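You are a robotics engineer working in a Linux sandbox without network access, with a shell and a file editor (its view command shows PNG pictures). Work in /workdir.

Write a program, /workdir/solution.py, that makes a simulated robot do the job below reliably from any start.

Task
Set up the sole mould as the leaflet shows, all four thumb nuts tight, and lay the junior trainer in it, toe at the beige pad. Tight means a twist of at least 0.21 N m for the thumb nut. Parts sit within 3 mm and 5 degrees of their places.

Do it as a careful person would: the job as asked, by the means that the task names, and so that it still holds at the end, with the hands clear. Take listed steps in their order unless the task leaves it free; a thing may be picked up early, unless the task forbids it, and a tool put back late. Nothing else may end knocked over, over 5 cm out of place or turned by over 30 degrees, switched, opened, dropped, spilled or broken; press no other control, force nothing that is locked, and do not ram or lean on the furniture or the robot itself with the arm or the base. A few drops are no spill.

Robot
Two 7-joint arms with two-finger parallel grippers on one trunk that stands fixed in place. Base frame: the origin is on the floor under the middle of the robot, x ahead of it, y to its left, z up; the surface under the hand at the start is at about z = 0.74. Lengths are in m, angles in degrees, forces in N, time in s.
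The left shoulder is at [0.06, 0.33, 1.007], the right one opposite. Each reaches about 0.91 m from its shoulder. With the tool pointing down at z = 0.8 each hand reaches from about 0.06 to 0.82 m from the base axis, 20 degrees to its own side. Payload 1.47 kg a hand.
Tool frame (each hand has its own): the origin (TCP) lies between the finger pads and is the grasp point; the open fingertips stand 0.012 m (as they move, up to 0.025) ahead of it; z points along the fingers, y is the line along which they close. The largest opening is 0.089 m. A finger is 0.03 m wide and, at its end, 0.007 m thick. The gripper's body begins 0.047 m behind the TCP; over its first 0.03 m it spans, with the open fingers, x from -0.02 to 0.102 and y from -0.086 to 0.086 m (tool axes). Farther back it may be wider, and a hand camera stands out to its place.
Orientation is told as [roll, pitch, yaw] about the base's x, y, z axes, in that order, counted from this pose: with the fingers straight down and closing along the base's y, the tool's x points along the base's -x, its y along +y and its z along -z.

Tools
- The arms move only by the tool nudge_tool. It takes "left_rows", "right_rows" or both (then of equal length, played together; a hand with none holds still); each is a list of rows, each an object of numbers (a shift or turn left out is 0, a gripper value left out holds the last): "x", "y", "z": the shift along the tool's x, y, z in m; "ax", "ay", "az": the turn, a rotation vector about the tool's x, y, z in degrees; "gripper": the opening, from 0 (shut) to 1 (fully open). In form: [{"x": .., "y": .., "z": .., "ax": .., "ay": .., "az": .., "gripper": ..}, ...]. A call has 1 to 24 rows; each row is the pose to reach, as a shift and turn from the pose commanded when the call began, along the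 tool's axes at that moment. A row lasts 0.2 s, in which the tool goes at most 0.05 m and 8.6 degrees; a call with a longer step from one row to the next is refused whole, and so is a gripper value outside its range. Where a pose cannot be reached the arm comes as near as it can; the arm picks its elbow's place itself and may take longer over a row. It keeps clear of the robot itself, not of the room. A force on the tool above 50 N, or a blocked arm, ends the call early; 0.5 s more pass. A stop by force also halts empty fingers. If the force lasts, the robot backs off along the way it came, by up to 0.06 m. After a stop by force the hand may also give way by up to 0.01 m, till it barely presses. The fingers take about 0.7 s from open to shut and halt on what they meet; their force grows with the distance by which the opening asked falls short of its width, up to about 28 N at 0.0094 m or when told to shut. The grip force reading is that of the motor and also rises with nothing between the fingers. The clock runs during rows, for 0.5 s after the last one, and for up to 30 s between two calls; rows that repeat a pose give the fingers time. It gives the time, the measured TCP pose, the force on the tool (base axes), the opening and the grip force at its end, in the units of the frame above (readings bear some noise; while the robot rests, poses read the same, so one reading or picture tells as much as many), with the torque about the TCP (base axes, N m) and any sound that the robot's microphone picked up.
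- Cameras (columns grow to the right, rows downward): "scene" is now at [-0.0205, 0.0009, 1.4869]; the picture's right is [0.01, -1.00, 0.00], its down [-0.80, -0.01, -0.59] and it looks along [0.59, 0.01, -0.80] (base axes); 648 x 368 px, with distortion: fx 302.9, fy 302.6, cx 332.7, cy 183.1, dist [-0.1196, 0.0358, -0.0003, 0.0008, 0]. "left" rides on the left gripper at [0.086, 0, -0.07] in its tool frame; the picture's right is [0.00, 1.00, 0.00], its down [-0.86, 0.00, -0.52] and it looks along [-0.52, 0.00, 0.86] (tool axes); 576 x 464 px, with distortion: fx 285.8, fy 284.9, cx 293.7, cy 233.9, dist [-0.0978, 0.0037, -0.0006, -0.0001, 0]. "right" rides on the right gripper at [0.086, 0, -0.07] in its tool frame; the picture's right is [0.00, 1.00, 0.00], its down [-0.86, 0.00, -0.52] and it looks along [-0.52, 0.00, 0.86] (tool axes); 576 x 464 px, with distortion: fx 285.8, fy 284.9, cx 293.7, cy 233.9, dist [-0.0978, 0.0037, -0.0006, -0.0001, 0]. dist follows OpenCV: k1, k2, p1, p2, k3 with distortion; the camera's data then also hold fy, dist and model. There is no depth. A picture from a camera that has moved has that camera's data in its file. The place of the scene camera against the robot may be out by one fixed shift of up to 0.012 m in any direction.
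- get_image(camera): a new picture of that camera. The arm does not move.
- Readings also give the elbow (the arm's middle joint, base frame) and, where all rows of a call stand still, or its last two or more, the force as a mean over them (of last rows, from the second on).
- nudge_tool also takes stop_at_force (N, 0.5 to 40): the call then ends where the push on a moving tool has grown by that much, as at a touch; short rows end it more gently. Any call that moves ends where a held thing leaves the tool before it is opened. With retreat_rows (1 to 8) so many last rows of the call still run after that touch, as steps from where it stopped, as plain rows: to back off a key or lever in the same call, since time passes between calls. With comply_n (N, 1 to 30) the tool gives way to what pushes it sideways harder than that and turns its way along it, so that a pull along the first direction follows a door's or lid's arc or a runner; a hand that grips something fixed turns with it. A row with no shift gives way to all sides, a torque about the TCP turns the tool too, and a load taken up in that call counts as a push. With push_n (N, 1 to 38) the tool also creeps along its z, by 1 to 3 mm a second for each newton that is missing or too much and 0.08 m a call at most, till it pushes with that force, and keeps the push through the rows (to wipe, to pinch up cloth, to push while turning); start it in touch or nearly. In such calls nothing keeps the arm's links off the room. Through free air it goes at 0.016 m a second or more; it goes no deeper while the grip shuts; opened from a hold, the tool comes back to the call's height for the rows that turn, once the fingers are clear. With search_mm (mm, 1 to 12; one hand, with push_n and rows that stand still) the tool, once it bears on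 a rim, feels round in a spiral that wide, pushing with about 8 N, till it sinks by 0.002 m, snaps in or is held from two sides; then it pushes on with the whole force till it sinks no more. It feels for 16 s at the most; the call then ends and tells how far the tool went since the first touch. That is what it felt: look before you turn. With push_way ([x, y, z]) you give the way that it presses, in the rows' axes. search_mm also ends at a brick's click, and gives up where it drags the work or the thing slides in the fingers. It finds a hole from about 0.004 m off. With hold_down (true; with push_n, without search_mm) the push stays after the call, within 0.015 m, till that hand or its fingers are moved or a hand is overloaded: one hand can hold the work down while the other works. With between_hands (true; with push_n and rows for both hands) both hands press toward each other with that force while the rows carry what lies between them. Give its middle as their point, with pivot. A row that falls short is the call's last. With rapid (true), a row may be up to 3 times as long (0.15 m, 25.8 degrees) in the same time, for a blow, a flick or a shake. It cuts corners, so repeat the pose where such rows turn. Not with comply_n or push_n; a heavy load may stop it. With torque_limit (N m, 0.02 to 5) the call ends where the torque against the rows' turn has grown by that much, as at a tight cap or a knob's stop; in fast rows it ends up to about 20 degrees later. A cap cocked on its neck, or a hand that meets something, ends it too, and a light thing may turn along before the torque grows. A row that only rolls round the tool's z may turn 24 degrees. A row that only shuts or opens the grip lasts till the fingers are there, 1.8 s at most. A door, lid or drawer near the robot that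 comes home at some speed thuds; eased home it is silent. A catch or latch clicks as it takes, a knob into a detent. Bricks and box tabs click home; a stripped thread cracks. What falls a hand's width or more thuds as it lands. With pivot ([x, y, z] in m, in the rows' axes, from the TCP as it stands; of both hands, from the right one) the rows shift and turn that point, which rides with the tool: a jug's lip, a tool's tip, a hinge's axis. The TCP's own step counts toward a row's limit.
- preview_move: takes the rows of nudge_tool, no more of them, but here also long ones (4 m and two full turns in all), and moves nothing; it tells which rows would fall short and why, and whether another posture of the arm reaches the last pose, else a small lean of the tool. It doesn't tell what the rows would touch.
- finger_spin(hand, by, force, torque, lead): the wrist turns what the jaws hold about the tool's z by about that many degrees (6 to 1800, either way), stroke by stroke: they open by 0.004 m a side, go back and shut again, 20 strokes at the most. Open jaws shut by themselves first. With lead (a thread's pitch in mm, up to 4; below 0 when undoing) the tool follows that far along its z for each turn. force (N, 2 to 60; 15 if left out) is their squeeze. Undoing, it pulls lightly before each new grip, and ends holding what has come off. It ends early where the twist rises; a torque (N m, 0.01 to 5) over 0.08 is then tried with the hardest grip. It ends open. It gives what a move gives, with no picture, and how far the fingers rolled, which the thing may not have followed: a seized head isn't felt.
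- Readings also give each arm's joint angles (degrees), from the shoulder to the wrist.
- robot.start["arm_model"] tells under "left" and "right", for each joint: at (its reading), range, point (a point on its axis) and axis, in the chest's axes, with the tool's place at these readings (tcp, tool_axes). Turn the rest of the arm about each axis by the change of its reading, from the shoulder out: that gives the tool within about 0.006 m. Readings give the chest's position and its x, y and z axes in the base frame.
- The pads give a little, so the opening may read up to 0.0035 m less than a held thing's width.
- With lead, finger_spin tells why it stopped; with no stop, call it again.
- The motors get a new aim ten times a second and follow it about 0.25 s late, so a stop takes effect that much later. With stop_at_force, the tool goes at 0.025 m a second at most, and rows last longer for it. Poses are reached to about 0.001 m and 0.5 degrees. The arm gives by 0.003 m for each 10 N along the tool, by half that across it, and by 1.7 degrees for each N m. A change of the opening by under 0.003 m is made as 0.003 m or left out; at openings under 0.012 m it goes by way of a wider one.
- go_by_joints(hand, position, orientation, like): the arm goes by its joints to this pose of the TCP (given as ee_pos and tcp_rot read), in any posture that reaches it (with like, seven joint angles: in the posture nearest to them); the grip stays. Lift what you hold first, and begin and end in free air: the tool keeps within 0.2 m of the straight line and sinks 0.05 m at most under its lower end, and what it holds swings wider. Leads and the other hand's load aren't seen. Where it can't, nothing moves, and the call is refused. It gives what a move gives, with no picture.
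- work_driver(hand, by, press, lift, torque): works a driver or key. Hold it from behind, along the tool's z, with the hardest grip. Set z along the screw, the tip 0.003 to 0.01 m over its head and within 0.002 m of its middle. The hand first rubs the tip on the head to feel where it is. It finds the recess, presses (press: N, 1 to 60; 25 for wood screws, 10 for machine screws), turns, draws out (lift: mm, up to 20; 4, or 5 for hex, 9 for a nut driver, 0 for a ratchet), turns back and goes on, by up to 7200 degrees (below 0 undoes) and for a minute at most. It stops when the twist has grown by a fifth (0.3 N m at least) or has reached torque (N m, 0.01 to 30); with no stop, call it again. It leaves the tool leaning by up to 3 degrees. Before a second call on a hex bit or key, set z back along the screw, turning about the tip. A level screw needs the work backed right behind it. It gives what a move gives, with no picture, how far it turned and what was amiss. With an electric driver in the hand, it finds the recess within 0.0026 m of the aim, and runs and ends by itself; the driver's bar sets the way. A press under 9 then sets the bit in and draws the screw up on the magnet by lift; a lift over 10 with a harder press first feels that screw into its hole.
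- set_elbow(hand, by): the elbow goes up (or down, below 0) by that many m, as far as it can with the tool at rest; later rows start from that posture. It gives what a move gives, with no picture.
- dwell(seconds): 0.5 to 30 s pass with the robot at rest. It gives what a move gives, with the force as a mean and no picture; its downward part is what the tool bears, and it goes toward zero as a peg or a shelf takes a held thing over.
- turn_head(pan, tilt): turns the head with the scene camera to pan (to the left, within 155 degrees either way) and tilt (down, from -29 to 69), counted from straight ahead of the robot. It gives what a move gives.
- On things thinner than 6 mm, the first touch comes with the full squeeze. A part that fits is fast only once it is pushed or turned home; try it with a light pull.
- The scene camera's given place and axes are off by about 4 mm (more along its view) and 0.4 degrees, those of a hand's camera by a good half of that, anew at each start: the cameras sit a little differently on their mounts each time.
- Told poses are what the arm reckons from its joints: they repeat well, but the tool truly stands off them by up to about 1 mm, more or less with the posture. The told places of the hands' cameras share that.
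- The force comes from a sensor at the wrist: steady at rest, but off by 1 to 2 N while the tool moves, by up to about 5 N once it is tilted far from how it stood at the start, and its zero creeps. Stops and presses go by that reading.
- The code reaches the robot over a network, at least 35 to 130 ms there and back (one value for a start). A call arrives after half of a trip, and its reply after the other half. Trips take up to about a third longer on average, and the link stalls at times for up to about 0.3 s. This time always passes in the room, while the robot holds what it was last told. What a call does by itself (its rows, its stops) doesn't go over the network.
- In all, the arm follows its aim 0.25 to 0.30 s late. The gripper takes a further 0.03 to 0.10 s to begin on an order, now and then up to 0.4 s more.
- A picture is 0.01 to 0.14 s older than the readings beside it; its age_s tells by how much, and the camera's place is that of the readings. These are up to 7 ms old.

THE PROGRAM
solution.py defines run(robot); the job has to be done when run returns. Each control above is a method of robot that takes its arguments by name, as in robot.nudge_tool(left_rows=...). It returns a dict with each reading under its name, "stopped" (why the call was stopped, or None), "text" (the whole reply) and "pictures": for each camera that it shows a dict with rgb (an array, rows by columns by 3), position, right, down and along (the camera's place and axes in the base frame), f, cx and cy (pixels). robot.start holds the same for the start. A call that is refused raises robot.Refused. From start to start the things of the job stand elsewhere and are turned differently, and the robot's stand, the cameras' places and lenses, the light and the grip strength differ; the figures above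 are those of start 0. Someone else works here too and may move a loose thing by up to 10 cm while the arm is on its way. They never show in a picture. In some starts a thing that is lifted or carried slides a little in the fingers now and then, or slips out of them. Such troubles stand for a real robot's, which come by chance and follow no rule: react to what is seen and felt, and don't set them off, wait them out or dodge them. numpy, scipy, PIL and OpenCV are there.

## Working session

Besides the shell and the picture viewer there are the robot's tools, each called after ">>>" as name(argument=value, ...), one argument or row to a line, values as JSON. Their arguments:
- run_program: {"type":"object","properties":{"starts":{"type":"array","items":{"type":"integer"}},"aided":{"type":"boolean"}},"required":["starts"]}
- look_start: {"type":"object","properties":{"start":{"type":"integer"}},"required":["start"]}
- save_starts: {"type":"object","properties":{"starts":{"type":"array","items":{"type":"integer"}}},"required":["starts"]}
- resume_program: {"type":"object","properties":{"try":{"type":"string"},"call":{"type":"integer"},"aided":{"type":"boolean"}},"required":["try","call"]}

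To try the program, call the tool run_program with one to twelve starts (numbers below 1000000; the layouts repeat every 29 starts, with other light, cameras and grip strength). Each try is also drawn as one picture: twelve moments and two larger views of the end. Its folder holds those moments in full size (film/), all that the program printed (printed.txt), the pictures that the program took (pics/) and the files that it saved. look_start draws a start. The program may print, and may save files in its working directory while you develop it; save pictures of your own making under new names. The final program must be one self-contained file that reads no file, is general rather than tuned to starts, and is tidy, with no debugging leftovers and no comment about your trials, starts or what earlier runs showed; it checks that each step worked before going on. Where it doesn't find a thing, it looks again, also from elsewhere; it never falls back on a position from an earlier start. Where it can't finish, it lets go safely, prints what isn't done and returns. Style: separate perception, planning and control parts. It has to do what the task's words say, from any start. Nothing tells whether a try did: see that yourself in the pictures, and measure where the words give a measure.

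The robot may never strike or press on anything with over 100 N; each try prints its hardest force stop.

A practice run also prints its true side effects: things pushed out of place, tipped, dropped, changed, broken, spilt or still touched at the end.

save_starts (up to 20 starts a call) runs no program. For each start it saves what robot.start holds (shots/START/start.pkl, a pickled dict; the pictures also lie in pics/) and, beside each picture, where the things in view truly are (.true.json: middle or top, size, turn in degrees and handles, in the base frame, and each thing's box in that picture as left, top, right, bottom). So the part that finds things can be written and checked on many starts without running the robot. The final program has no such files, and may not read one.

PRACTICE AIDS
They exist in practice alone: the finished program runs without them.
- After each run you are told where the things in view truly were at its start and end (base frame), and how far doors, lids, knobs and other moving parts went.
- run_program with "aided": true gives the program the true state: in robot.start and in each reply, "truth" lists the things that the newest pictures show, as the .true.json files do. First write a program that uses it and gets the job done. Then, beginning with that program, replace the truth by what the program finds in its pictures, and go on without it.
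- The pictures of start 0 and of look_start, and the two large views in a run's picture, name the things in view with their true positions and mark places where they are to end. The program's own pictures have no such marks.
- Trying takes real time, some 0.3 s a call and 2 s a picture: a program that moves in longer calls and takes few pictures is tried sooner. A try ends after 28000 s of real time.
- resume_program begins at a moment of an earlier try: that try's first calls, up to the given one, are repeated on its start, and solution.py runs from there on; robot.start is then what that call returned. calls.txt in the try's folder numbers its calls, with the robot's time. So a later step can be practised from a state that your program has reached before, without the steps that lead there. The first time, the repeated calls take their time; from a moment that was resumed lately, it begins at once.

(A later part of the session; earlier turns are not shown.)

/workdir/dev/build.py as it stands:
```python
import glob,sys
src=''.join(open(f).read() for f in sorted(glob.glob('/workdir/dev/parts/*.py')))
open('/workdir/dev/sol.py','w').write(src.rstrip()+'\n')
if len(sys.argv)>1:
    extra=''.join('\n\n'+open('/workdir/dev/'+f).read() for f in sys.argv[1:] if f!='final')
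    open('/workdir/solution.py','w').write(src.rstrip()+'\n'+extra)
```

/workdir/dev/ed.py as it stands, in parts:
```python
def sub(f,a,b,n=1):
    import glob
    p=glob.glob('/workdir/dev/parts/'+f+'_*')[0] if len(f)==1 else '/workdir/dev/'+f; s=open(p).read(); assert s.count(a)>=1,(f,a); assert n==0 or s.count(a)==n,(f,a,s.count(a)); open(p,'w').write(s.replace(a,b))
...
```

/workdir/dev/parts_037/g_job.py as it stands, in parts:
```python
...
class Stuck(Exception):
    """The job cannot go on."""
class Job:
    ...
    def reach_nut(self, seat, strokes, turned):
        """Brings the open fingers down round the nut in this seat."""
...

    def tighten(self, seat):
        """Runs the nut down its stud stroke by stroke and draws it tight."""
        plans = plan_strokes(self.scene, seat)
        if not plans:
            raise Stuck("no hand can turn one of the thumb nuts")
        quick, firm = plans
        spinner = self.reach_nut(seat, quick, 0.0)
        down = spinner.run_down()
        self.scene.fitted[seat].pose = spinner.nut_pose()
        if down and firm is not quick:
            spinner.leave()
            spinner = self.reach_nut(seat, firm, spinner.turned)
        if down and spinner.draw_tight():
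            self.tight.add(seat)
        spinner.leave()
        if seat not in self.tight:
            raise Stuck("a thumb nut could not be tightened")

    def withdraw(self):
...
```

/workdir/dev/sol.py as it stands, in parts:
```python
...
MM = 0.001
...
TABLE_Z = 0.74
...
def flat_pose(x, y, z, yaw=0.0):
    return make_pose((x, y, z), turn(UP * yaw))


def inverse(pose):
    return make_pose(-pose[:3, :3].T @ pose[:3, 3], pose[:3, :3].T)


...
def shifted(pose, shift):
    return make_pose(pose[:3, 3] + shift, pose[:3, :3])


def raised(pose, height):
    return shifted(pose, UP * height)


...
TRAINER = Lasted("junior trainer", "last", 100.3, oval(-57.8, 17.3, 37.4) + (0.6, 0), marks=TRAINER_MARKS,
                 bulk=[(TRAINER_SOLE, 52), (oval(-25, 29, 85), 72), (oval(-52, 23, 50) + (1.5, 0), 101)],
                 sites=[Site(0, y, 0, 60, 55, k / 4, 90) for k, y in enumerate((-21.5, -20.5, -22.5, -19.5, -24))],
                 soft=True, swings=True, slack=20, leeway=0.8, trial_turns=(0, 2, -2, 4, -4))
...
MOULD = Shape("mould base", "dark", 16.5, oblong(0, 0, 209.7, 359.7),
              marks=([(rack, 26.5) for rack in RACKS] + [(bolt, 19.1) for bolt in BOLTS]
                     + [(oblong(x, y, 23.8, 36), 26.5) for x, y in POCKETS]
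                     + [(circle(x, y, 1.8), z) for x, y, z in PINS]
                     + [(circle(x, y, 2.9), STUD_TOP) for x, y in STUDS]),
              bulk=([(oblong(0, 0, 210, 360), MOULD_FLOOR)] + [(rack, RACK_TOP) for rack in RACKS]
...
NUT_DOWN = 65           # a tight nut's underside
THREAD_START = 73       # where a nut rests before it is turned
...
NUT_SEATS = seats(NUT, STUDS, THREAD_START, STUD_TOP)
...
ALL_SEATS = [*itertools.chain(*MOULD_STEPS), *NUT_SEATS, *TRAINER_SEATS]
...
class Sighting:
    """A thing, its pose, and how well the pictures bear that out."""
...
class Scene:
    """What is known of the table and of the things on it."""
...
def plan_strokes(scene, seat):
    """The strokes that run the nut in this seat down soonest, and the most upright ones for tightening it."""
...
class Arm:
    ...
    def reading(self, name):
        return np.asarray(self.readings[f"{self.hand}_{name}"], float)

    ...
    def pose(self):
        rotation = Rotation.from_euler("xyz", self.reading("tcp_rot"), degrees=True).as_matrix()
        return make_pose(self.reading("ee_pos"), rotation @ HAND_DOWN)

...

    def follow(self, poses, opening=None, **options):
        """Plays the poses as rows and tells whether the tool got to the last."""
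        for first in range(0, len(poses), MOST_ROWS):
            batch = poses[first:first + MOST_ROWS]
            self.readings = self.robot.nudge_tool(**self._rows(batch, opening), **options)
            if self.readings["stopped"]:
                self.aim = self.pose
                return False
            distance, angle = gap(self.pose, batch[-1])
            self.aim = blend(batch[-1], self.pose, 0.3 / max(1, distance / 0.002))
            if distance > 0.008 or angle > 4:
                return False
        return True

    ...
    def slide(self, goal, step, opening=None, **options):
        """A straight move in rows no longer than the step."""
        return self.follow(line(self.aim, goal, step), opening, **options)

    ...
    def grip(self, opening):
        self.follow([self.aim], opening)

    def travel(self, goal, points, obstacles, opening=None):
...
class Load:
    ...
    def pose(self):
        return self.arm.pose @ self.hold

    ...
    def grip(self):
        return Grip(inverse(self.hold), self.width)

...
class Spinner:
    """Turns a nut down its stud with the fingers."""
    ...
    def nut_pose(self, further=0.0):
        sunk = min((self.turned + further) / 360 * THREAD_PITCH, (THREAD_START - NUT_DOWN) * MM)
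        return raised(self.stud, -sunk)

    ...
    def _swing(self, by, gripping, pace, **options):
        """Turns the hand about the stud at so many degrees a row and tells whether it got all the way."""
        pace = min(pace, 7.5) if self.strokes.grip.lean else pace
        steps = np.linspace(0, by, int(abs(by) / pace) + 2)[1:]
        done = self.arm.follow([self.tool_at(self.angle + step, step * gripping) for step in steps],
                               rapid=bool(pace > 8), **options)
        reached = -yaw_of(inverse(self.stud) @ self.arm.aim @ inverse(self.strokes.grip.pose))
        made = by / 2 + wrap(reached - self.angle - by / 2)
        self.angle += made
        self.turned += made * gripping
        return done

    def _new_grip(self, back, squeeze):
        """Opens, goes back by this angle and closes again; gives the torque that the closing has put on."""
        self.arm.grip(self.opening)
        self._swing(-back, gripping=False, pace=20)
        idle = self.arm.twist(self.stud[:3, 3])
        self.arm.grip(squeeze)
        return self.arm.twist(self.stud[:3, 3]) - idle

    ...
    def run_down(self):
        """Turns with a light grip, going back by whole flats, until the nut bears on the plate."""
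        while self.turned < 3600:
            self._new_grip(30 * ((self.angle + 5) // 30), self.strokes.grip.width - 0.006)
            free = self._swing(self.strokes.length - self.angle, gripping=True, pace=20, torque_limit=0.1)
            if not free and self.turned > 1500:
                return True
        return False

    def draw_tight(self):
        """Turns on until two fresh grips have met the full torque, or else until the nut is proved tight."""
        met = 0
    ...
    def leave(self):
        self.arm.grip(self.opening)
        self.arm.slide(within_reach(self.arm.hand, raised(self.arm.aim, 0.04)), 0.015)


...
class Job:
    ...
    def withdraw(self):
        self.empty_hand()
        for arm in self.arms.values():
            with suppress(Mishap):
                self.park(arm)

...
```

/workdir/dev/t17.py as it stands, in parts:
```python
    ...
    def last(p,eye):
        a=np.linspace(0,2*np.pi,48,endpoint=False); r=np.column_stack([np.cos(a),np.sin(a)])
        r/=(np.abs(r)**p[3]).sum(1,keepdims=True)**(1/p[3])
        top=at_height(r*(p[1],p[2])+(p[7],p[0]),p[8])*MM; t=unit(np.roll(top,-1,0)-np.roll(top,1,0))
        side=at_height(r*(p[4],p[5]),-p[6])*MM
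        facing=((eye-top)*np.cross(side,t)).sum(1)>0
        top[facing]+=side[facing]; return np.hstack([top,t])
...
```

```bash
cd /workdir; cp dev/solution_good_037.py solution.py; cat runs/039_start242/printed.txt | cut -c1-260
```

```text
grip [[-0.      1.      0.     -0.    ]
 [ 1.      0.      0.     -0.    ]
 [ 0.      0.     -1.      0.0291]
 [ 0.      0.      0.      1.    ]]
start    pos-true [2.3 1.5 0.1] aim-true [2.3 1.5 0.1] tilt 0.3 F [-11.2  -6.4  -0.5] open 26.9 [   8.5   56.8   25.4   57.1  -22.5   70.1 -118.2] t 935.6 None 
time: 935.6
left_ee_pos: [0.7032, 0.0745, 0.8342]
left_tcp_rot: [-0.2, -0.2, 30.7]
left_force: [-11.2, -6.4, -0.5]
left_ft_torque: [0.01, 0.05, 0.02]
left_gripper_width: 0.0269
left_finger_force: 15.5
left_joint angles: [8.5, 56.8, 25.4, 57.1, -22.5, 70.1, -118.2]
left_elbow: [0.3251, 0.2677, 1.128]
right_ee_pos: [0.5111, -0.5601, 1.0295]
right_tcp_rot: [0.0, 0.0, 152.9]
right_force: [0.2, 0.7, 1.0]
right_ft_torque: [-0.12, 0.02, -0.01]
right_gripper_width: 0.0336
right_finger_force: 0.0
right_joint angles: [-52.5, 6.0, 26.9, 100.2, -2.9, 74.4, 2.1]
right_elbow: [0.126, -0.3771, 1.2931]
left joints allow a turn about the tool's z of: [60.0, -320.0]
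chest position: [-0.0003, -0.0001, 1.0068]
chest axes: [[1.0, 0.0, 0.0003], [0.0, 1.0, 0.0001], [-0.0003, -0.0001, 1.0]]
head pan, tilt: [0.0, 52.8]
opened   pos-true [2.3 1.5 0.1] aim-true [2.3 1.5 0.1] tilt 0.3 F [-1.1 -0.9 -1.4] open 50.6 [   8.5   56.7   25.4   57.2  -22.5   70.  -118.1] t 937.1 None 
dwell    pos-true [2.3 1.5 0.1] aim-true [2.3 1.5 0.1] tilt 0.3 F [-1.1 -0.8 -1.4] open 50.6 [   8.5   56.7   25.4   57.2  -22.5   70.  -118.1] t 938.8 None 
centred  pos-true [5.8 8.  2.1] aim-true [0.4 0.5 0.3] tilt 0.9 F [-0.8 -0.9 -1.5] open 50.6 [   8.2   56.3   25.2   57.5  -22.9   69.8 -118.9] t 939.6 None 
3 rows   pos-true [5.9 7.8 1.6] aim-true [0.4 0.5 0.2] tilt 0.9 F [-1.  -0.5 -1.3] open 50.6 [ 12.   55.3  17.7  57.4 -16.4  68.9 -76.3] t 940.9 None 
3 rows   pos-true [5.6 7.4 1.8] aim-true [0.4 0.5 0.2] tilt 0.7 F [-0.9 -1.  -1.3] open 50.6 [ 15.9  54.5  10.2  57.4  -9.6  68.3 -34.1] t 942.2 None 
3 rows   pos-true [5.1 6.3 1.6] aim-true [0.4 0.5 0.2] tilt 0.8 F [-0.9 -0.9 -1.1] open 50.6 [20.1 53.9  2.5 57.9 -3.  67.7  8.3] t 943.5 None 
3 rows   pos-true [4.9 6.5 1.5] aim-true [0.4 0.5 0.2] tilt 0.6 F [-1.  -0.8 -1.4] open 50.6 [24.  54.4 -5.  57.2  3.8 68.3 50.1] t 944.9 None 
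3 rows   pos-true [4.8 6.3 1.2] aim-true [0.4 0.5 0.2] tilt 0.7 F [-1.1 -0.4 -1.6] open 50.6 [ 28.1  54.5 -12.6  57.9  10.6  68.1  92.6] t 946.1 None 
3 rows   pos-true [4.1 5.6 1.2] aim-true [0.4 0.5 0.2] tilt 0.5 F [-1.1 -1.1 -1.4] open 50.6 [ 31.8  55.9 -19.9  56.7  16.9  69.7 135. ] t 947.4 None 
undo
1 rows   pos-true [3.3 4.7 1.3] aim-true [0.7 1.  0.4] tilt 0.5 F [-2.6 -2.2 -1.5] open 35.8 [ 31.8  55.9 -19.8  56.7  16.9  69.8 134.8] t 948.5 None 
14 rows  pos-true [3.5 3.9 1.1] aim-true [0.4 0.5 0.2] tilt 0.5 F [-0.8 -1.4 -1.3] open 35.5 [   8.2   56.5   25.6   57.5  -22.8   69.9 -118.4] t 951.9 None 
1 rows   pos-true [4.1 2.5 1.4] aim-true [1.  0.8 0.4] tilt 0.9 F [ 2.2 -4.1 -1.4] open 27.5 [   8.3   56.3   25.5   57.7  -23.    69.5 -118.2] t 953.0 None 
14 rows  pos-true [ 1.7 -1.3  2.3] aim-true [ 0.3 -0.3  0.6] tilt 0.3 F [-0.2 -6.   0.2] open 27.2 [ 32.   55.6 -19.5  57.   17.3  69.5 135.1] t 956.5 None 
1 rows   pos-true [ 1.7 -1.2  2.2] aim-true [ 0.7 -0.5  1. ] tilt 0.3 F [-1.2 -0.9 -1.4] open 35.5 [ 32.   55.6 -19.5  57.   17.3  69.5 135.3] t 958.0 None 
14 rows  pos-true [2.4 3.8 0.3] aim-true [0.3 0.5 0.2] tilt 0.4 F [-1.1 -1.  -1.2] open 35.5 [   8.1   56.4   25.8   57.8  -22.9   69.8 -118.4] t 961.5 None 
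1 rows   pos-true [2.8 2.1 0.4] aim-true [0.9 0.9 0.2] tilt 0.4 F [ 1.5 -4.1 -1.6] open 27.2 [   8.4   56.8   25.7   57.   -22.9   70.1 -118.3] t 962.5 None 
14 rows  pos-true [ 2.3 -1.7  1.3] aim-true [ 0.5 -0.4  0.4] tilt 0.6 F [ 5.1 -6.6 -0.9] open 27.2 [ 32.1  55.3 -19.5  57.8  17.4  68.7 135.2] t 966.0 None 
1 rows   pos-true [ 2.1 -1.6  1. ] aim-true [ 1.  -0.7  0.6] tilt 0.6 F [-0.9 -0.9 -1.3] open 35.2 [ 32.1  55.4 -19.5  57.7  17.3  68.8 135.3] t 967.5 None 
14 rows  pos-true [-0.   3.8 -0.7] aim-true [-0.   0.6  0. ] tilt 0.4 F [-0.9 -0.9 -1.5] open 35.2 [   8.3   56.3   25.6   57.9  -22.9   70.2 -118.2] t 971.1 None 
1 rows   pos-true [1. 1. 0.] aim-true [0.3 0.7 0. ] tilt 0.3 F [ 2.3 -4.9 -1.3] open 27.2 [   8.5   56.6   25.7   57.4  -22.9   70.2 -118.3] t 972.2 None 
14 rows  pos-true [1.  0.1 0.7] aim-true [0.3 0.  0.3] tilt 0.2 F [ 2.9 -6.1 -0.5] open 27.2 [ 32.1  55.4 -19.6  57.7  17.2  69.2 135.4] t 975.7 None 
down
1 rows   pos-true [1.  0.3 0.6] aim-true [0.5 0.1 0.4] tilt 0.2 F [-1.1 -1.2 -1.3] open 35.2 [ 32.   55.4 -19.5  57.6  17.2  69.2 135.5] t 977.2 None 
1 rows   pos-true [-0.9  2.9 -1.3] aim-true [-0.2  0.6 -0.1] tilt 0.5 F [-1.  -1.2 -1.2] open 35.2 [ 32.   55.6 -19.5  57.5  16.9  69.8 135.1] t 978.0 None 
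1 rows   pos-true [-0.7  2.8 -0.9] aim-true [-0.3  1.1 -0.3] tilt 0.4 F [-0.9 -1.1 -1.3] open 26.9 [ 32.   55.6 -19.5  57.4  16.9  69.8 135.1] t 979.1 None 
14 rows  pos-true [-1.7 -0.7 -1.9] aim-true [-0.4 -0.2 -0.3] tilt 0.2 F [-0.8 -5.  -1.5] open 26.9 [   8.5   56.7   25.9   57.4  -22.7   70.4 -118.3] t 982.5 None 
1 rows   pos-true [-1.6 -0.7 -1.7] aim-true [-0.8 -0.3 -0.7] tilt 0.2 F [-1.1 -1.1 -1.4] open 35.2 [   8.5   56.8   25.9   57.4  -22.7   70.4 -118.5] t 984.1 None 
14 rows  pos-true [-0.3  1.6  0.5] aim-true [-0.1  0.5  0.3] tilt 0.3 F [-1.  -1.1 -1.4] open 35.2 [ 32.1  55.7 -19.6  57.2  17.   69.9 135.7] t 987.7 None 
1 rows   pos-true [-0.2  1.9  0.6] aim-true [-0.1  0.9  0.4] tilt 0.3 F [-0.8 -1.2 -1.4] open 27.2 [ 32.1  55.6 -19.6  57.2  17.   69.8 135.6] t 988.8 None 
14 rows  pos-true [-0.6 -0.3 -0.4] aim-true [-0.2 -0.1 -0. ] tilt 0.2 F [-3.7 -2.6 -1.4] open 26.9 [   8.3   56.3   25.8   58.   -22.8   69.8 -118.1] t 992.7 None 
1 rows   pos-true [0.6 0.9 0.7] aim-true [0.1 0.2 0.2] tilt 0.2 F [-1.1 -1.2 -1.5] open 35.2 [   8.4   56.4   25.7   57.6  -22.6   70.1 -117.8] t 993.7 None 
14 rows  pos-true [1.2 0.9 0.3] aim-true [0.4 0.3 0.2] tilt 0.1 F [-0.8 -1.2 -1.4] open 35.2 [ 32.   55.8 -19.6  56.9  17.   69.8 135.4] t 997.2 None 
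1 rows   pos-true [ 0.5  0.8 -0.3] aim-true [0.4 0.4 0.1] tilt 0.2 F [-1.3 -1.1 -1.3] open 26.9 [ 31.9  55.8 -19.5  56.9  17.   69.8 135.3] t 998.3 None 
14 rows  pos-true [ 0.2  0.2 -1.1] aim-true [ 0.1  0.1 -0.2] tilt 0.2 F [-0.5 -1.6 -3.4] open 26.9 [   8.8   57.    25.6   56.7  -22.7   70.7 -118.1] t 1002.7 None 
1 rows   pos-true [0.3 0.5 0.2] aim-true [ 0.1  0.2 -0.1] tilt 0.2 F [-0.9 -1.  -1.2] open 35.2 [   8.7   56.9   25.6   56.8  -22.7   70.8 -118. ] t 1004.6 None 
14 rows  pos-true [-0.2  0.7  0.3] aim-true [-0.1  0.2  0.2] tilt 0.2 F [-0.8 -1.  -1.2] open 35.2 [ 32.1  55.3 -19.6  57.9  17.4  69.3 135.2] t 1008.1 None 
1 rows   pos-true [0.5 1.1 0.1] aim-true [0.1 0.5 0.2] tilt 0.2 F [ 2.4 -0.5 -1.2] open 26.9 [ 32.1  55.3 -19.6  57.9  17.3  69.1 135.2] t 1009.1 None 
14 rows  pos-true [-0.2  0.  -0.3] aim-true [-0.2  0.  -0.3] tilt 0.0 F [-0.5 -2.6 -1.4] open 26.9 [26.7 54.4 -9.2 57.8  8.  68.4 78. ] t 1010.7 stopped in row 5 (left hand): the torque grew by the amount asked; the commanded pose is now the measured one 
1 rows   pos-true [ 0.2  1.3 -0.1] aim-true [-0.1  0.4 -0.2] tilt 0.0 F [-0.8 -1.1 -1.3] open 35.5 [26.7 54.2 -9.2 58.1  8.  68.2 77.9] t 1011.8 None 
3 rows   pos-true [ 0.4  1.  40.5] aim-true [ 0.1  0.6 40. ] tilt 0.1 F [-0.9 -1.3 -1.3] open 35.2 [26.4 52.7 -9.3 54.   7.7 73.7 78.2] t 1013.3 None 
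```

```bash
cd /workdir/dev; grep -n "class Scene" parts/*.py; sed -n '/^class Scene/,/def check_up/p' parts/*.py; grep -n "class Sighting" -A14 parts/*.py | cut -c1-150; grep -n "_scene" -A12 log.py | head -40
```

```text
parts/c_perception.py:593:class Scene:
class Scene:
    """What is known of the table and of the things on it."""

    def __init__(self, views, moulds):
        self.moulds = {hand: mould.pose for hand, mould in moulds.items()}     # as each hand measures it
        mould = moulds[HANDS[0]]
        self.fixtures = [mould] + find_leaflet(views, mould)
        self.loose, self.fitted = [], {}
        self.take_in(views)
        self.grid = level_grid((0.3, -0.7), (1.0, 0.7), 0.004, TABLE_Z)
        self.rails = find_rails(views, self.grid, self.things)
        self.table = votes(views, "table", self.grid) > 0.3
        for thing in self.loose:
            if not thing.shape.tilts:       # under a plate there may be more of the rails
                self.table |= thing.room(self.grid) < 8

    @property
    def things(self):
        return self.fixtures + self.loose + list(self.fitted.values())

    def obstacles(self, without=None):
        return [thing for thing in self.things + self.rails if thing is not without]

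    def missing(self, shape):
        return STOCK[shape] - sum(thing.shape.kind is shape for thing in self.things)

    def empty(self, seats, hand):
        """The seats that are still empty, once the things that rest in them count as fitted."""
        for seat in seats:
            pose = self.moulds[hand] @ seat.pose
            for thing in self.loose:
                if thing.shape is seat.shape and stray(seat.shape, thing.pose, pose) < SEAT_PLAY:
                    self.loose.remove(thing)
                    thing.pose, self.fitted[seat] = pose, thing
                    break
        return [seat for seat in seats if seat not in self.fitted]

    def take_in(self, views, near=None, within=0.42):
        """Looks in the pictures for whatever is not accounted for."""
        for shape in STOCK:
            found, count = [], self.missing(shape)
            for view in views:
                if sum(s.support > SURE_SUPPORT and s.shown > 0.9 for s in found) < count:
                    found = distinct(found + detect(shape, view, count, near, within, known=self.things))
            self.loose += found[:count]

    def review(self, views):
        """Counts the fitted things that have been knocked from their seats as missing, and gives them."""
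        upset = {}
        for seat, thing in self.fitted.items():
            plain = [view for view in views if in_plain_view(thing, view, self.things)]
            if len(plain) > 1 and is_upset(thing, plain):
                upset[seat] = thing
        return [self.fitted.pop(seat) for seat in upset]

    def check_up(self, view, target, floor):
parts/c_perception.py:114:class Sighting:
parts/c_perception.py-115-    """A thing, its pose, and how well the pictures bear that out."""
parts/c_perception.py-116-    shape: Shape
parts/c_perception.py-117-    pose: np.ndarray
parts/c_perception.py-118-    support: float = 0.0      # share of its visible edges that the picture has
parts/c_perception.py-119-    shown: float = 0.0        # share of its edges that is in view
parts/c_perception.py-120-    warp: tuple = (0, 0)
parts/c_perception.py-121-
parts/c_perception.py-122-    @property
parts/c_perception.py-123-    def place(self):
parts/c_perception.py-124-        return self.pose[:3, 3]
parts/c_perception.py-125-
parts/c_perception.py-126-    @property
parts/c_perception.py-127-    def amiss(self):
parts/c_perception.py-128-        """Whether it has fallen over or lies on something."""
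68:def _scene(d):
69-    sc=Scene.__new__(Scene); seats_=[s for st in MOULD_STEPS+[NUT_SEATS,TRAINER_SEATS] for s in st]; m={s.name:s for s in [*STOCK,*FALLEN_OVER]}
70-    odd=lambda n,c,h,o,b,p:Sighting(Shape(n,c,h,o,bulk=b),p)
71-    sc.moulds=d['moulds']; sc.fixtures=[Sighting(MOULD,d['mould'])]+[odd(*x) for x in d['fix']]; sc.rails=[odd(*x) for x in d['rails']]
72-    sc.table=d['table']; sc.grid=level_grid((0.3,-0.7),(1.0,0.7),0.004,TABLE_Z)
73-    sc.loose=[Sighting(m[n],p,1.0) for n,p in d['loose']]; sc.fitted={seats_[k]:Sighting(seats_[k].shape,p) for k,p in d['fitted']}
74-    return sc,{seats_[k] for k in d['tight']}
75-_ST={}; _MV=[]
76-_wrap(Arm,'_rows',lambda r,c,dt,a,poses,o:_MV.append(dict(n=_S['n']+1,hand=a.hand,aim=a.aim,before=a.pose,last=poses[-1],rows=len(poses),stopped=a.readings['stopped'])))
77-def _snap(*a,**k):
78-    _ST[_S['n']]=_state(_S['job']); _pk.dump(_ST,open('states.pkl','wb')); _pk.dump(_REC,open('rec.pkl','wb')); _pk.dump(_MV,open('moves.pkl','wb'))
79-def _plan(p,c,dt,sc,seats_,*a,**kw):
80-    if not p: return L('PLAN none',seats_[0].shape.name)
```

```bash
cd /workdir/dev; python3 - <<'E'
from ed import *
sub('f','''    def follow(self, poses, opening=None, **options):
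        """Plays the poses as rows and tells whether the tool got to the last."""
''','''    def follow(self, poses, opening=None, free=True, **options):
        """Plays the poses as rows and tells whether the tool got to the last; a free tool's miss trims the aim."""
''')
sub('f','''self.pose, 0.3 / max(1, distance / 0.002))''','''self.pose, 0.3 * free / max(1, distance / 0.002))''')
sub('f','''        self.follow([self.aim], opening)
''','''        self.follow([self.aim], opening, free=False)
''')
sub('f','''                               rapid=bool(pace > 8), **options)
''','''                               free=not gripping, rapid=bool(pace > 8), **options)
''')
sub('f','''        """Turns with a light grip, going back by whole flats, until the nut bears on the plate."""
        while self.turned < 3600:
            self._new_grip(30 * ((self.angle + 5) // 30), self.strokes.grip.width - 0.006)
            free = self._swing(self.strokes.length - self.angle, gripping=True, pace=20, torque_limit=0.1)
            if not free and self.turned > 1500:
                return True
        return False
''','''        """Turns with a light grip, going back by whole flats, until the nut bears on the plate."""
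        while self.turned < 3600:
            self._new_grip(30 * ((self.angle + 5) // 30), self.strokes.grip.width - 0.006)
            if self._swing(self.strokes.length - self.angle, gripping=True, pace=20, torque_limit=0.1):
                drawn = (self.arm.pose - self.arm.aim)[:3, 3] * (1, 1, 0)       # by the nut, toward its axis
                self.stud = shifted(self.stud, 0.4 * drawn)
            elif self.turned > 1500:
                return True
        return False
''')
sub('g','''    def tighten(self, seat):
        """Runs the nut down its stud stroke by stroke and draws it tight."""
        plans = plan_strokes(self.scene, seat)
        if not plans:
            raise Stuck("no hand can turn one of the thumb nuts")
        quick, firm = plans
        spinner = self.reach_nut(seat, quick, 0.0)
        down = spinner.run_down()
        self.scene.fitted[seat].pose = spinner.nut_pose()
        if down and firm is not quick:
            spinner.leave()
            spinner = self.reach_nut(seat, firm, spinner.turned)
        if down and spinner.draw_tight():
            self.tight.add(seat)
        spinner.leave()
        if seat not in self.tight:
            raise Stuck("a thumb nut could not be tightened")
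''','''    def screw_down(self, seat, quick, firm, turned):
        """Runs the nut down its stud stroke by stroke, draws it tight and tells whether that worked."""
        spinner = self.reach_nut(seat, quick, turned)
        down = spinner.run_down()
        if down and firm is not quick:
            spinner.leave()
            spinner = self.reach_nut(seat, firm, spinner.turned)
        tight = down and spinner.draw_tight()
        spinner.leave()
        return tight

    def tighten(self, seat):
        """Makes the nut in this seat tight; one that has lagged behind the fingers is taken up again."""
        plans, nut = plan_strokes(self.scene, seat), self.scene.fitted[seat]
        if not plans:
            raise Stuck("no hand can turn one of the thumb nuts")
        if not any(self.screw_down(seat, *plans, turned) for turned in (0, 1500, 1500)):
            raise Stuck("a thumb nut could not be tightened")
        nut.pose = raised(nut.pose, (NUT_DOWN - THREAD_START) * MM)
        self.tight.add(seat)
''')
E
sed -n '/def reach_nut/,/def withdraw/p' parts/g_job.py
```

```text
    def reach_nut(self, seat, strokes, turned):
        """Brings the open fingers down round the nut in this seat."""
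        arm = self.use(strokes.hand)
        spinner = Spinner(arm, self.scene.moulds[arm.hand] @ seat.pose, strokes, turned)
        self.go(arm, spinner.tool_at(0), spinner.opening)
        if not spinner.engage():
            spinner.leave()
            raise Stuck("the fingers do not get round a thumb nut")
        return spinner

    def screw_down(self, seat, quick, firm, turned):
        """Runs the nut down its stud stroke by stroke, draws it tight and tells whether that worked."""
        spinner = self.reach_nut(seat, quick, turned)
        down = spinner.run_down()
        if down and firm is not quick:
            spinner.leave()
            spinner = self.reach_nut(seat, firm, spinner.turned)
        tight = down and spinner.draw_tight()
        spinner.leave()
        return tight

    def tighten(self, seat):
        """Makes the nut in this seat tight; one that has lagged behind the fingers is taken up again."""
        plans, nut = plan_strokes(self.scene, seat), self.scene.fitted[seat]
        if not plans:
            raise Stuck("no hand can turn one of the thumb nuts")
        if not any(self.screw_down(seat, *plans, turned) for turned in (0, 1500, 1500)):
            raise Stuck("a thumb nut could not be tightened")
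        nut.pose = raised(nut.pose, (NUT_DOWN - THREAD_START) * MM)
        self.tight.add(seat)

    def withdraw(self):
```

```bash
cd /workdir/dev; cat > x_n2.py <<'E'
def run(robot):
    job=Job(robot); arm=job.arms['left']
    arm.grip(0.05); arm.slide(raised(arm.aim,0.08),0.02)
    arm.readings=robot.go_by_joints(hand='left',position=arm.reading('ee_pos').tolist(),orientation=arm.reading('tcp_rot').tolist(),like=arm.reading('joint angles').tolist()); arm.aim=arm.pose
    true=flat_pose(0.555,0.110,TABLE_Z,-90); wrong=shifted(true,(0.002,0.0017,0))
    sc=Scene.__new__(Scene); sc.moulds={'left':wrong,'right':wrong}; sc.fixtures=[Sighting(MOULD,true)]; sc.rails=[]; sc.loose=[]
    sc.fitted={s:Sighting(s.shape,true@s.pose) for s in ALL_SEATS if s.shape is not TRAINER}
    job.scene=sc
    sw=Spinner._swing
    def logged(self,by,gripping,pace,**o):
        r=sw(self,by,gripping,pace,**o); a=self.arm; g=inverse(self.strokes.grip.pose)
        print('%s by %4.0f'%('G' if gripping else '-',by),'turned %4.0f'%self.turned,'pos',(((a.pose@g)[:2,3]-T)*1000).round(1),'est',((self.stud[:2,3]-T)*1000).round(1),'F',a.reading('force'),(a.readings['stopped'] or '')[:50]) if gripping or abs(by)>100 else 0
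        return r
    Spinner._swing=logged
    for seat in NUT_SEATS[1:]:
        T=(true@seat.pose)[:2,3]; q,f=plan_strokes(sc,seat)
        print('NUT',T,q.hand,q.grip.lean,q.length,f is q)
        job.tighten(seat); print('tight',seat in job.tight)
    job.withdraw()
E
python3 build.py x_n2.py
```

```text
(no output)
```

>>> resume_program(
  try="037_start242",
  call=521,
)

```text
start 242: the program ran to its end; ended at 2329 s after 1169 calls; force stops 0; side effects: none; picture: runs/040_start242/film.png
truly, at the start (base frame, m): brown sole pad middle [0.507, -0.199, 0.745], turned -85.0 degrees; wall block middle [0.715, 0.284, 0.752], turned 61.0 degrees; wall block middle [0.743, 0.346, 0.752], turned -145.0 degrees; wall block middle [0.754, -0.039, 0.752], turned 112.0 degrees; wall block middle [0.753, 0.488, 0.752], turned 135.0 degrees; wall block middle [0.68, 0.449, 0.752], turned -65.0 degrees; wall block middle [0.855, 0.547, 0.752], turned -27.0 degrees; slotted cover middle [0.613, -0.049, 0.744], turned -91.0 degrees; slotted cover middle [0.632, -0.112, 0.744], turned -97.0 degrees; yellow side pad middle [0.402, -0.021, 0.765], turned -119.0 degrees; yellow side pad middle [0.439, -0.104, 0.765], turned -84.0 degrees; grey heel pad middle [0.411, 0.298, 0.761], turned -48.0 degrees; beige toe pad middle [0.563, 0.295, 0.761], turned -87.0 degrees; heel clamp plate middle [0.686, 0.589, 0.743], turned 88.0 degrees; toe clamp plate middle [0.556, 0.474, 0.752], turned 176.0 degrees; junior trainer middle [0.581, -0.329, 0.791], turned 98.0 degrees
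truly, at the end (base frame, m): brown sole pad middle [0.555, 0.11, 0.763], turned -90.0 degrees; wall block middle [0.597, 0.191, 0.77], turned 90.0 degrees; wall block middle [0.597, 0.029, 0.77], turned 90.0 degrees; wall block middle [0.555, 0.029, 0.77], turned 90.0 degrees; wall block middle [0.555, 0.191, 0.77], turned -90.0 degrees; wall block middle [0.513, 0.029, 0.77], turned -90.0 degrees; slotted cover middle [0.556, 0.029, 0.786], turned -90.0 degrees; slotted cover middle [0.554, 0.191, 0.786], turned -90.0 degrees; yellow side pad middle [0.555, 0.164, 0.783], turned -90.0 degrees; yellow side pad middle [0.555, 0.056, 0.783], turned -90.0 degrees; grey heel pad middle [0.434, 0.11, 0.779], turned -90.0 degrees; beige toe pad middle [0.676, 0.111, 0.779], turned -90.0 degrees; heel clamp plate middle [0.434, 0.109, 0.803], turned -90.0 degrees; toe clamp plate middle [0.676, 0.111, 0.803], turned -90.0 degrees; junior trainer middle [0.581, -0.329, 0.791], turned 98.0 degrees; thumb nut middle [0.407, 0.14, 0.815], turned -94.0 degrees
F [ 0.1 -1.3 -1.1] 
- by -270 turned 1350 pos [0.2 1.1] est [0.1 0.6] F [-0.3 -1.3 -1.1] 
G by  270 turned 1620 pos [0.2 0.4] est [0.1 0.6] F [ 0.  -1.  -1.1] 
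- by -270 turned 1620 pos [0.4 0.4] est [0.1 0.5] F [-0.3 -1.2 -1.1] 
G by  270 turned 1890 pos [0.  0.6] est [0.1 0.5] F [-0.2 -1.6 -1. ] 
- by -270 turned 1890 pos [0.4 0.3] est [0.  0.5] F [-0.2 -1.5 -1.1] 
G by  270 turned 2160 pos [-0.3  0.6] est [0.  0.5] F [-0.3 -1.1 -1. ] stopped in row 14 (left hand): the torque grew by 
- by -270 turned 2160 pos [-0.1  1.1] est [0.  0.5] F [-0.4 -1.2 -1. ] 
G by   61 turned 2178 pos [-0.1  0.7] est [0.  0.5] F [ 0.  -0.5 -0.9] stopped in row 8 (left hand): the torque grew by t
G by   61 turned 2213 pos [0.1 1. ] est [0.  0.5] F [-0.9 -1.  -0.8] stopped in row 14 (left hand): the torque grew by 
tight True
NUT [0.407 0.08 ] left 0 270 True
G by  270 turned  270 pos [-0.4  0.2] est [2.  1.7] F [-4.  -4.3  0. ] 
- by -270 turned  270 pos [0.7 1.9] est [1.1 1.1] F [-0.2 -1.  -1.1] 
G by  270 turned  540 pos [-0.5  0.7] est [1.1 1.1] F [-2.9 -3.3 -0.8] 
- by -270 turned  540 pos [0.1 0.7] est [0.5 1. ] F [-0.7 -1.  -0.9] 
G by  270 turned  810 pos [-0.4  0.6] est [0.5 1. ] F [-3.2 -2.9 -0.7] 
- by -270 turned  810 pos [0.5 1.6] est [0.2 0.8] F [-0.4 -0.9 -1.1] 
G by  270 turned 1080 pos [0.1 0.6] est [0.2 0.8] F [-0.7 -1.  -1. ] 
- by -270 turned 1080 pos [0.2 0.9] est [0.2 0.7] F [-0.4 -1.1 -1.2] 
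G by  270 turned 1350 pos [-0.1  0.6] est [0.2 0.7] F [-2.9 -0.4 -0.4] 
- by -270 turned 1350 pos [0.3 1.2] est [0.1 0.7] F [-0.4 -1.1 -1.1] 
G by  270 turned 1620 pos [-0.1  0.6] est [0.1 0.7] F [-0.6 -0.8 -1.1] 
- by -270 turned 1620 pos [-0.2  0.4] est [-0.   0.6] F [-0.7 -0.8 -1.4] 
G by  270 turned 1890 pos [0.2 0.6] est [-0.   0.6] F [ 0.3 -1.6 -1.2] 
- by -270 turned 1890 pos [0.3 0.3] est [0.  0.6] F [-0.7 -1.1 -1.2] 
G by  270 turned 2160 pos [0.3 0.5] est [0.  0.6] F [-0.6 -1.1 -1.1] 
- by -270 turned 2160 pos [0.3 0.8] est [0.1 0.6] F [-0.9 -1.3 -0.9] 
G by  270 turned 2208 pos [0.2 0.7] est [0.1 0.6] F [-0.3 -1.  -1.1] stopped in row 4 (left hand): the torque grew by t
G by   61 turned 2269 pos [0.2 0.4] est [0.1 0.6] F [-0.7 -1.4 -1.4] 
G by   61 turned 2287 pos [0.2 1.2] est [0.1 0.6] F [-0.8 -0.6 -1.1] stopped in row 8 (left hand): the torque grew by t
G by   61 turned 2348 pos [-0.2  0.7] est [0.1 0.6] F [-0.6 -1.3 -1.2] 
G by   61 turned 2349 pos [0.1 0.4] est [0.1 0.6] F [-2.2  0.3  3. ] stopped in row 2 (left hand): the torque grew by t
tight True
```

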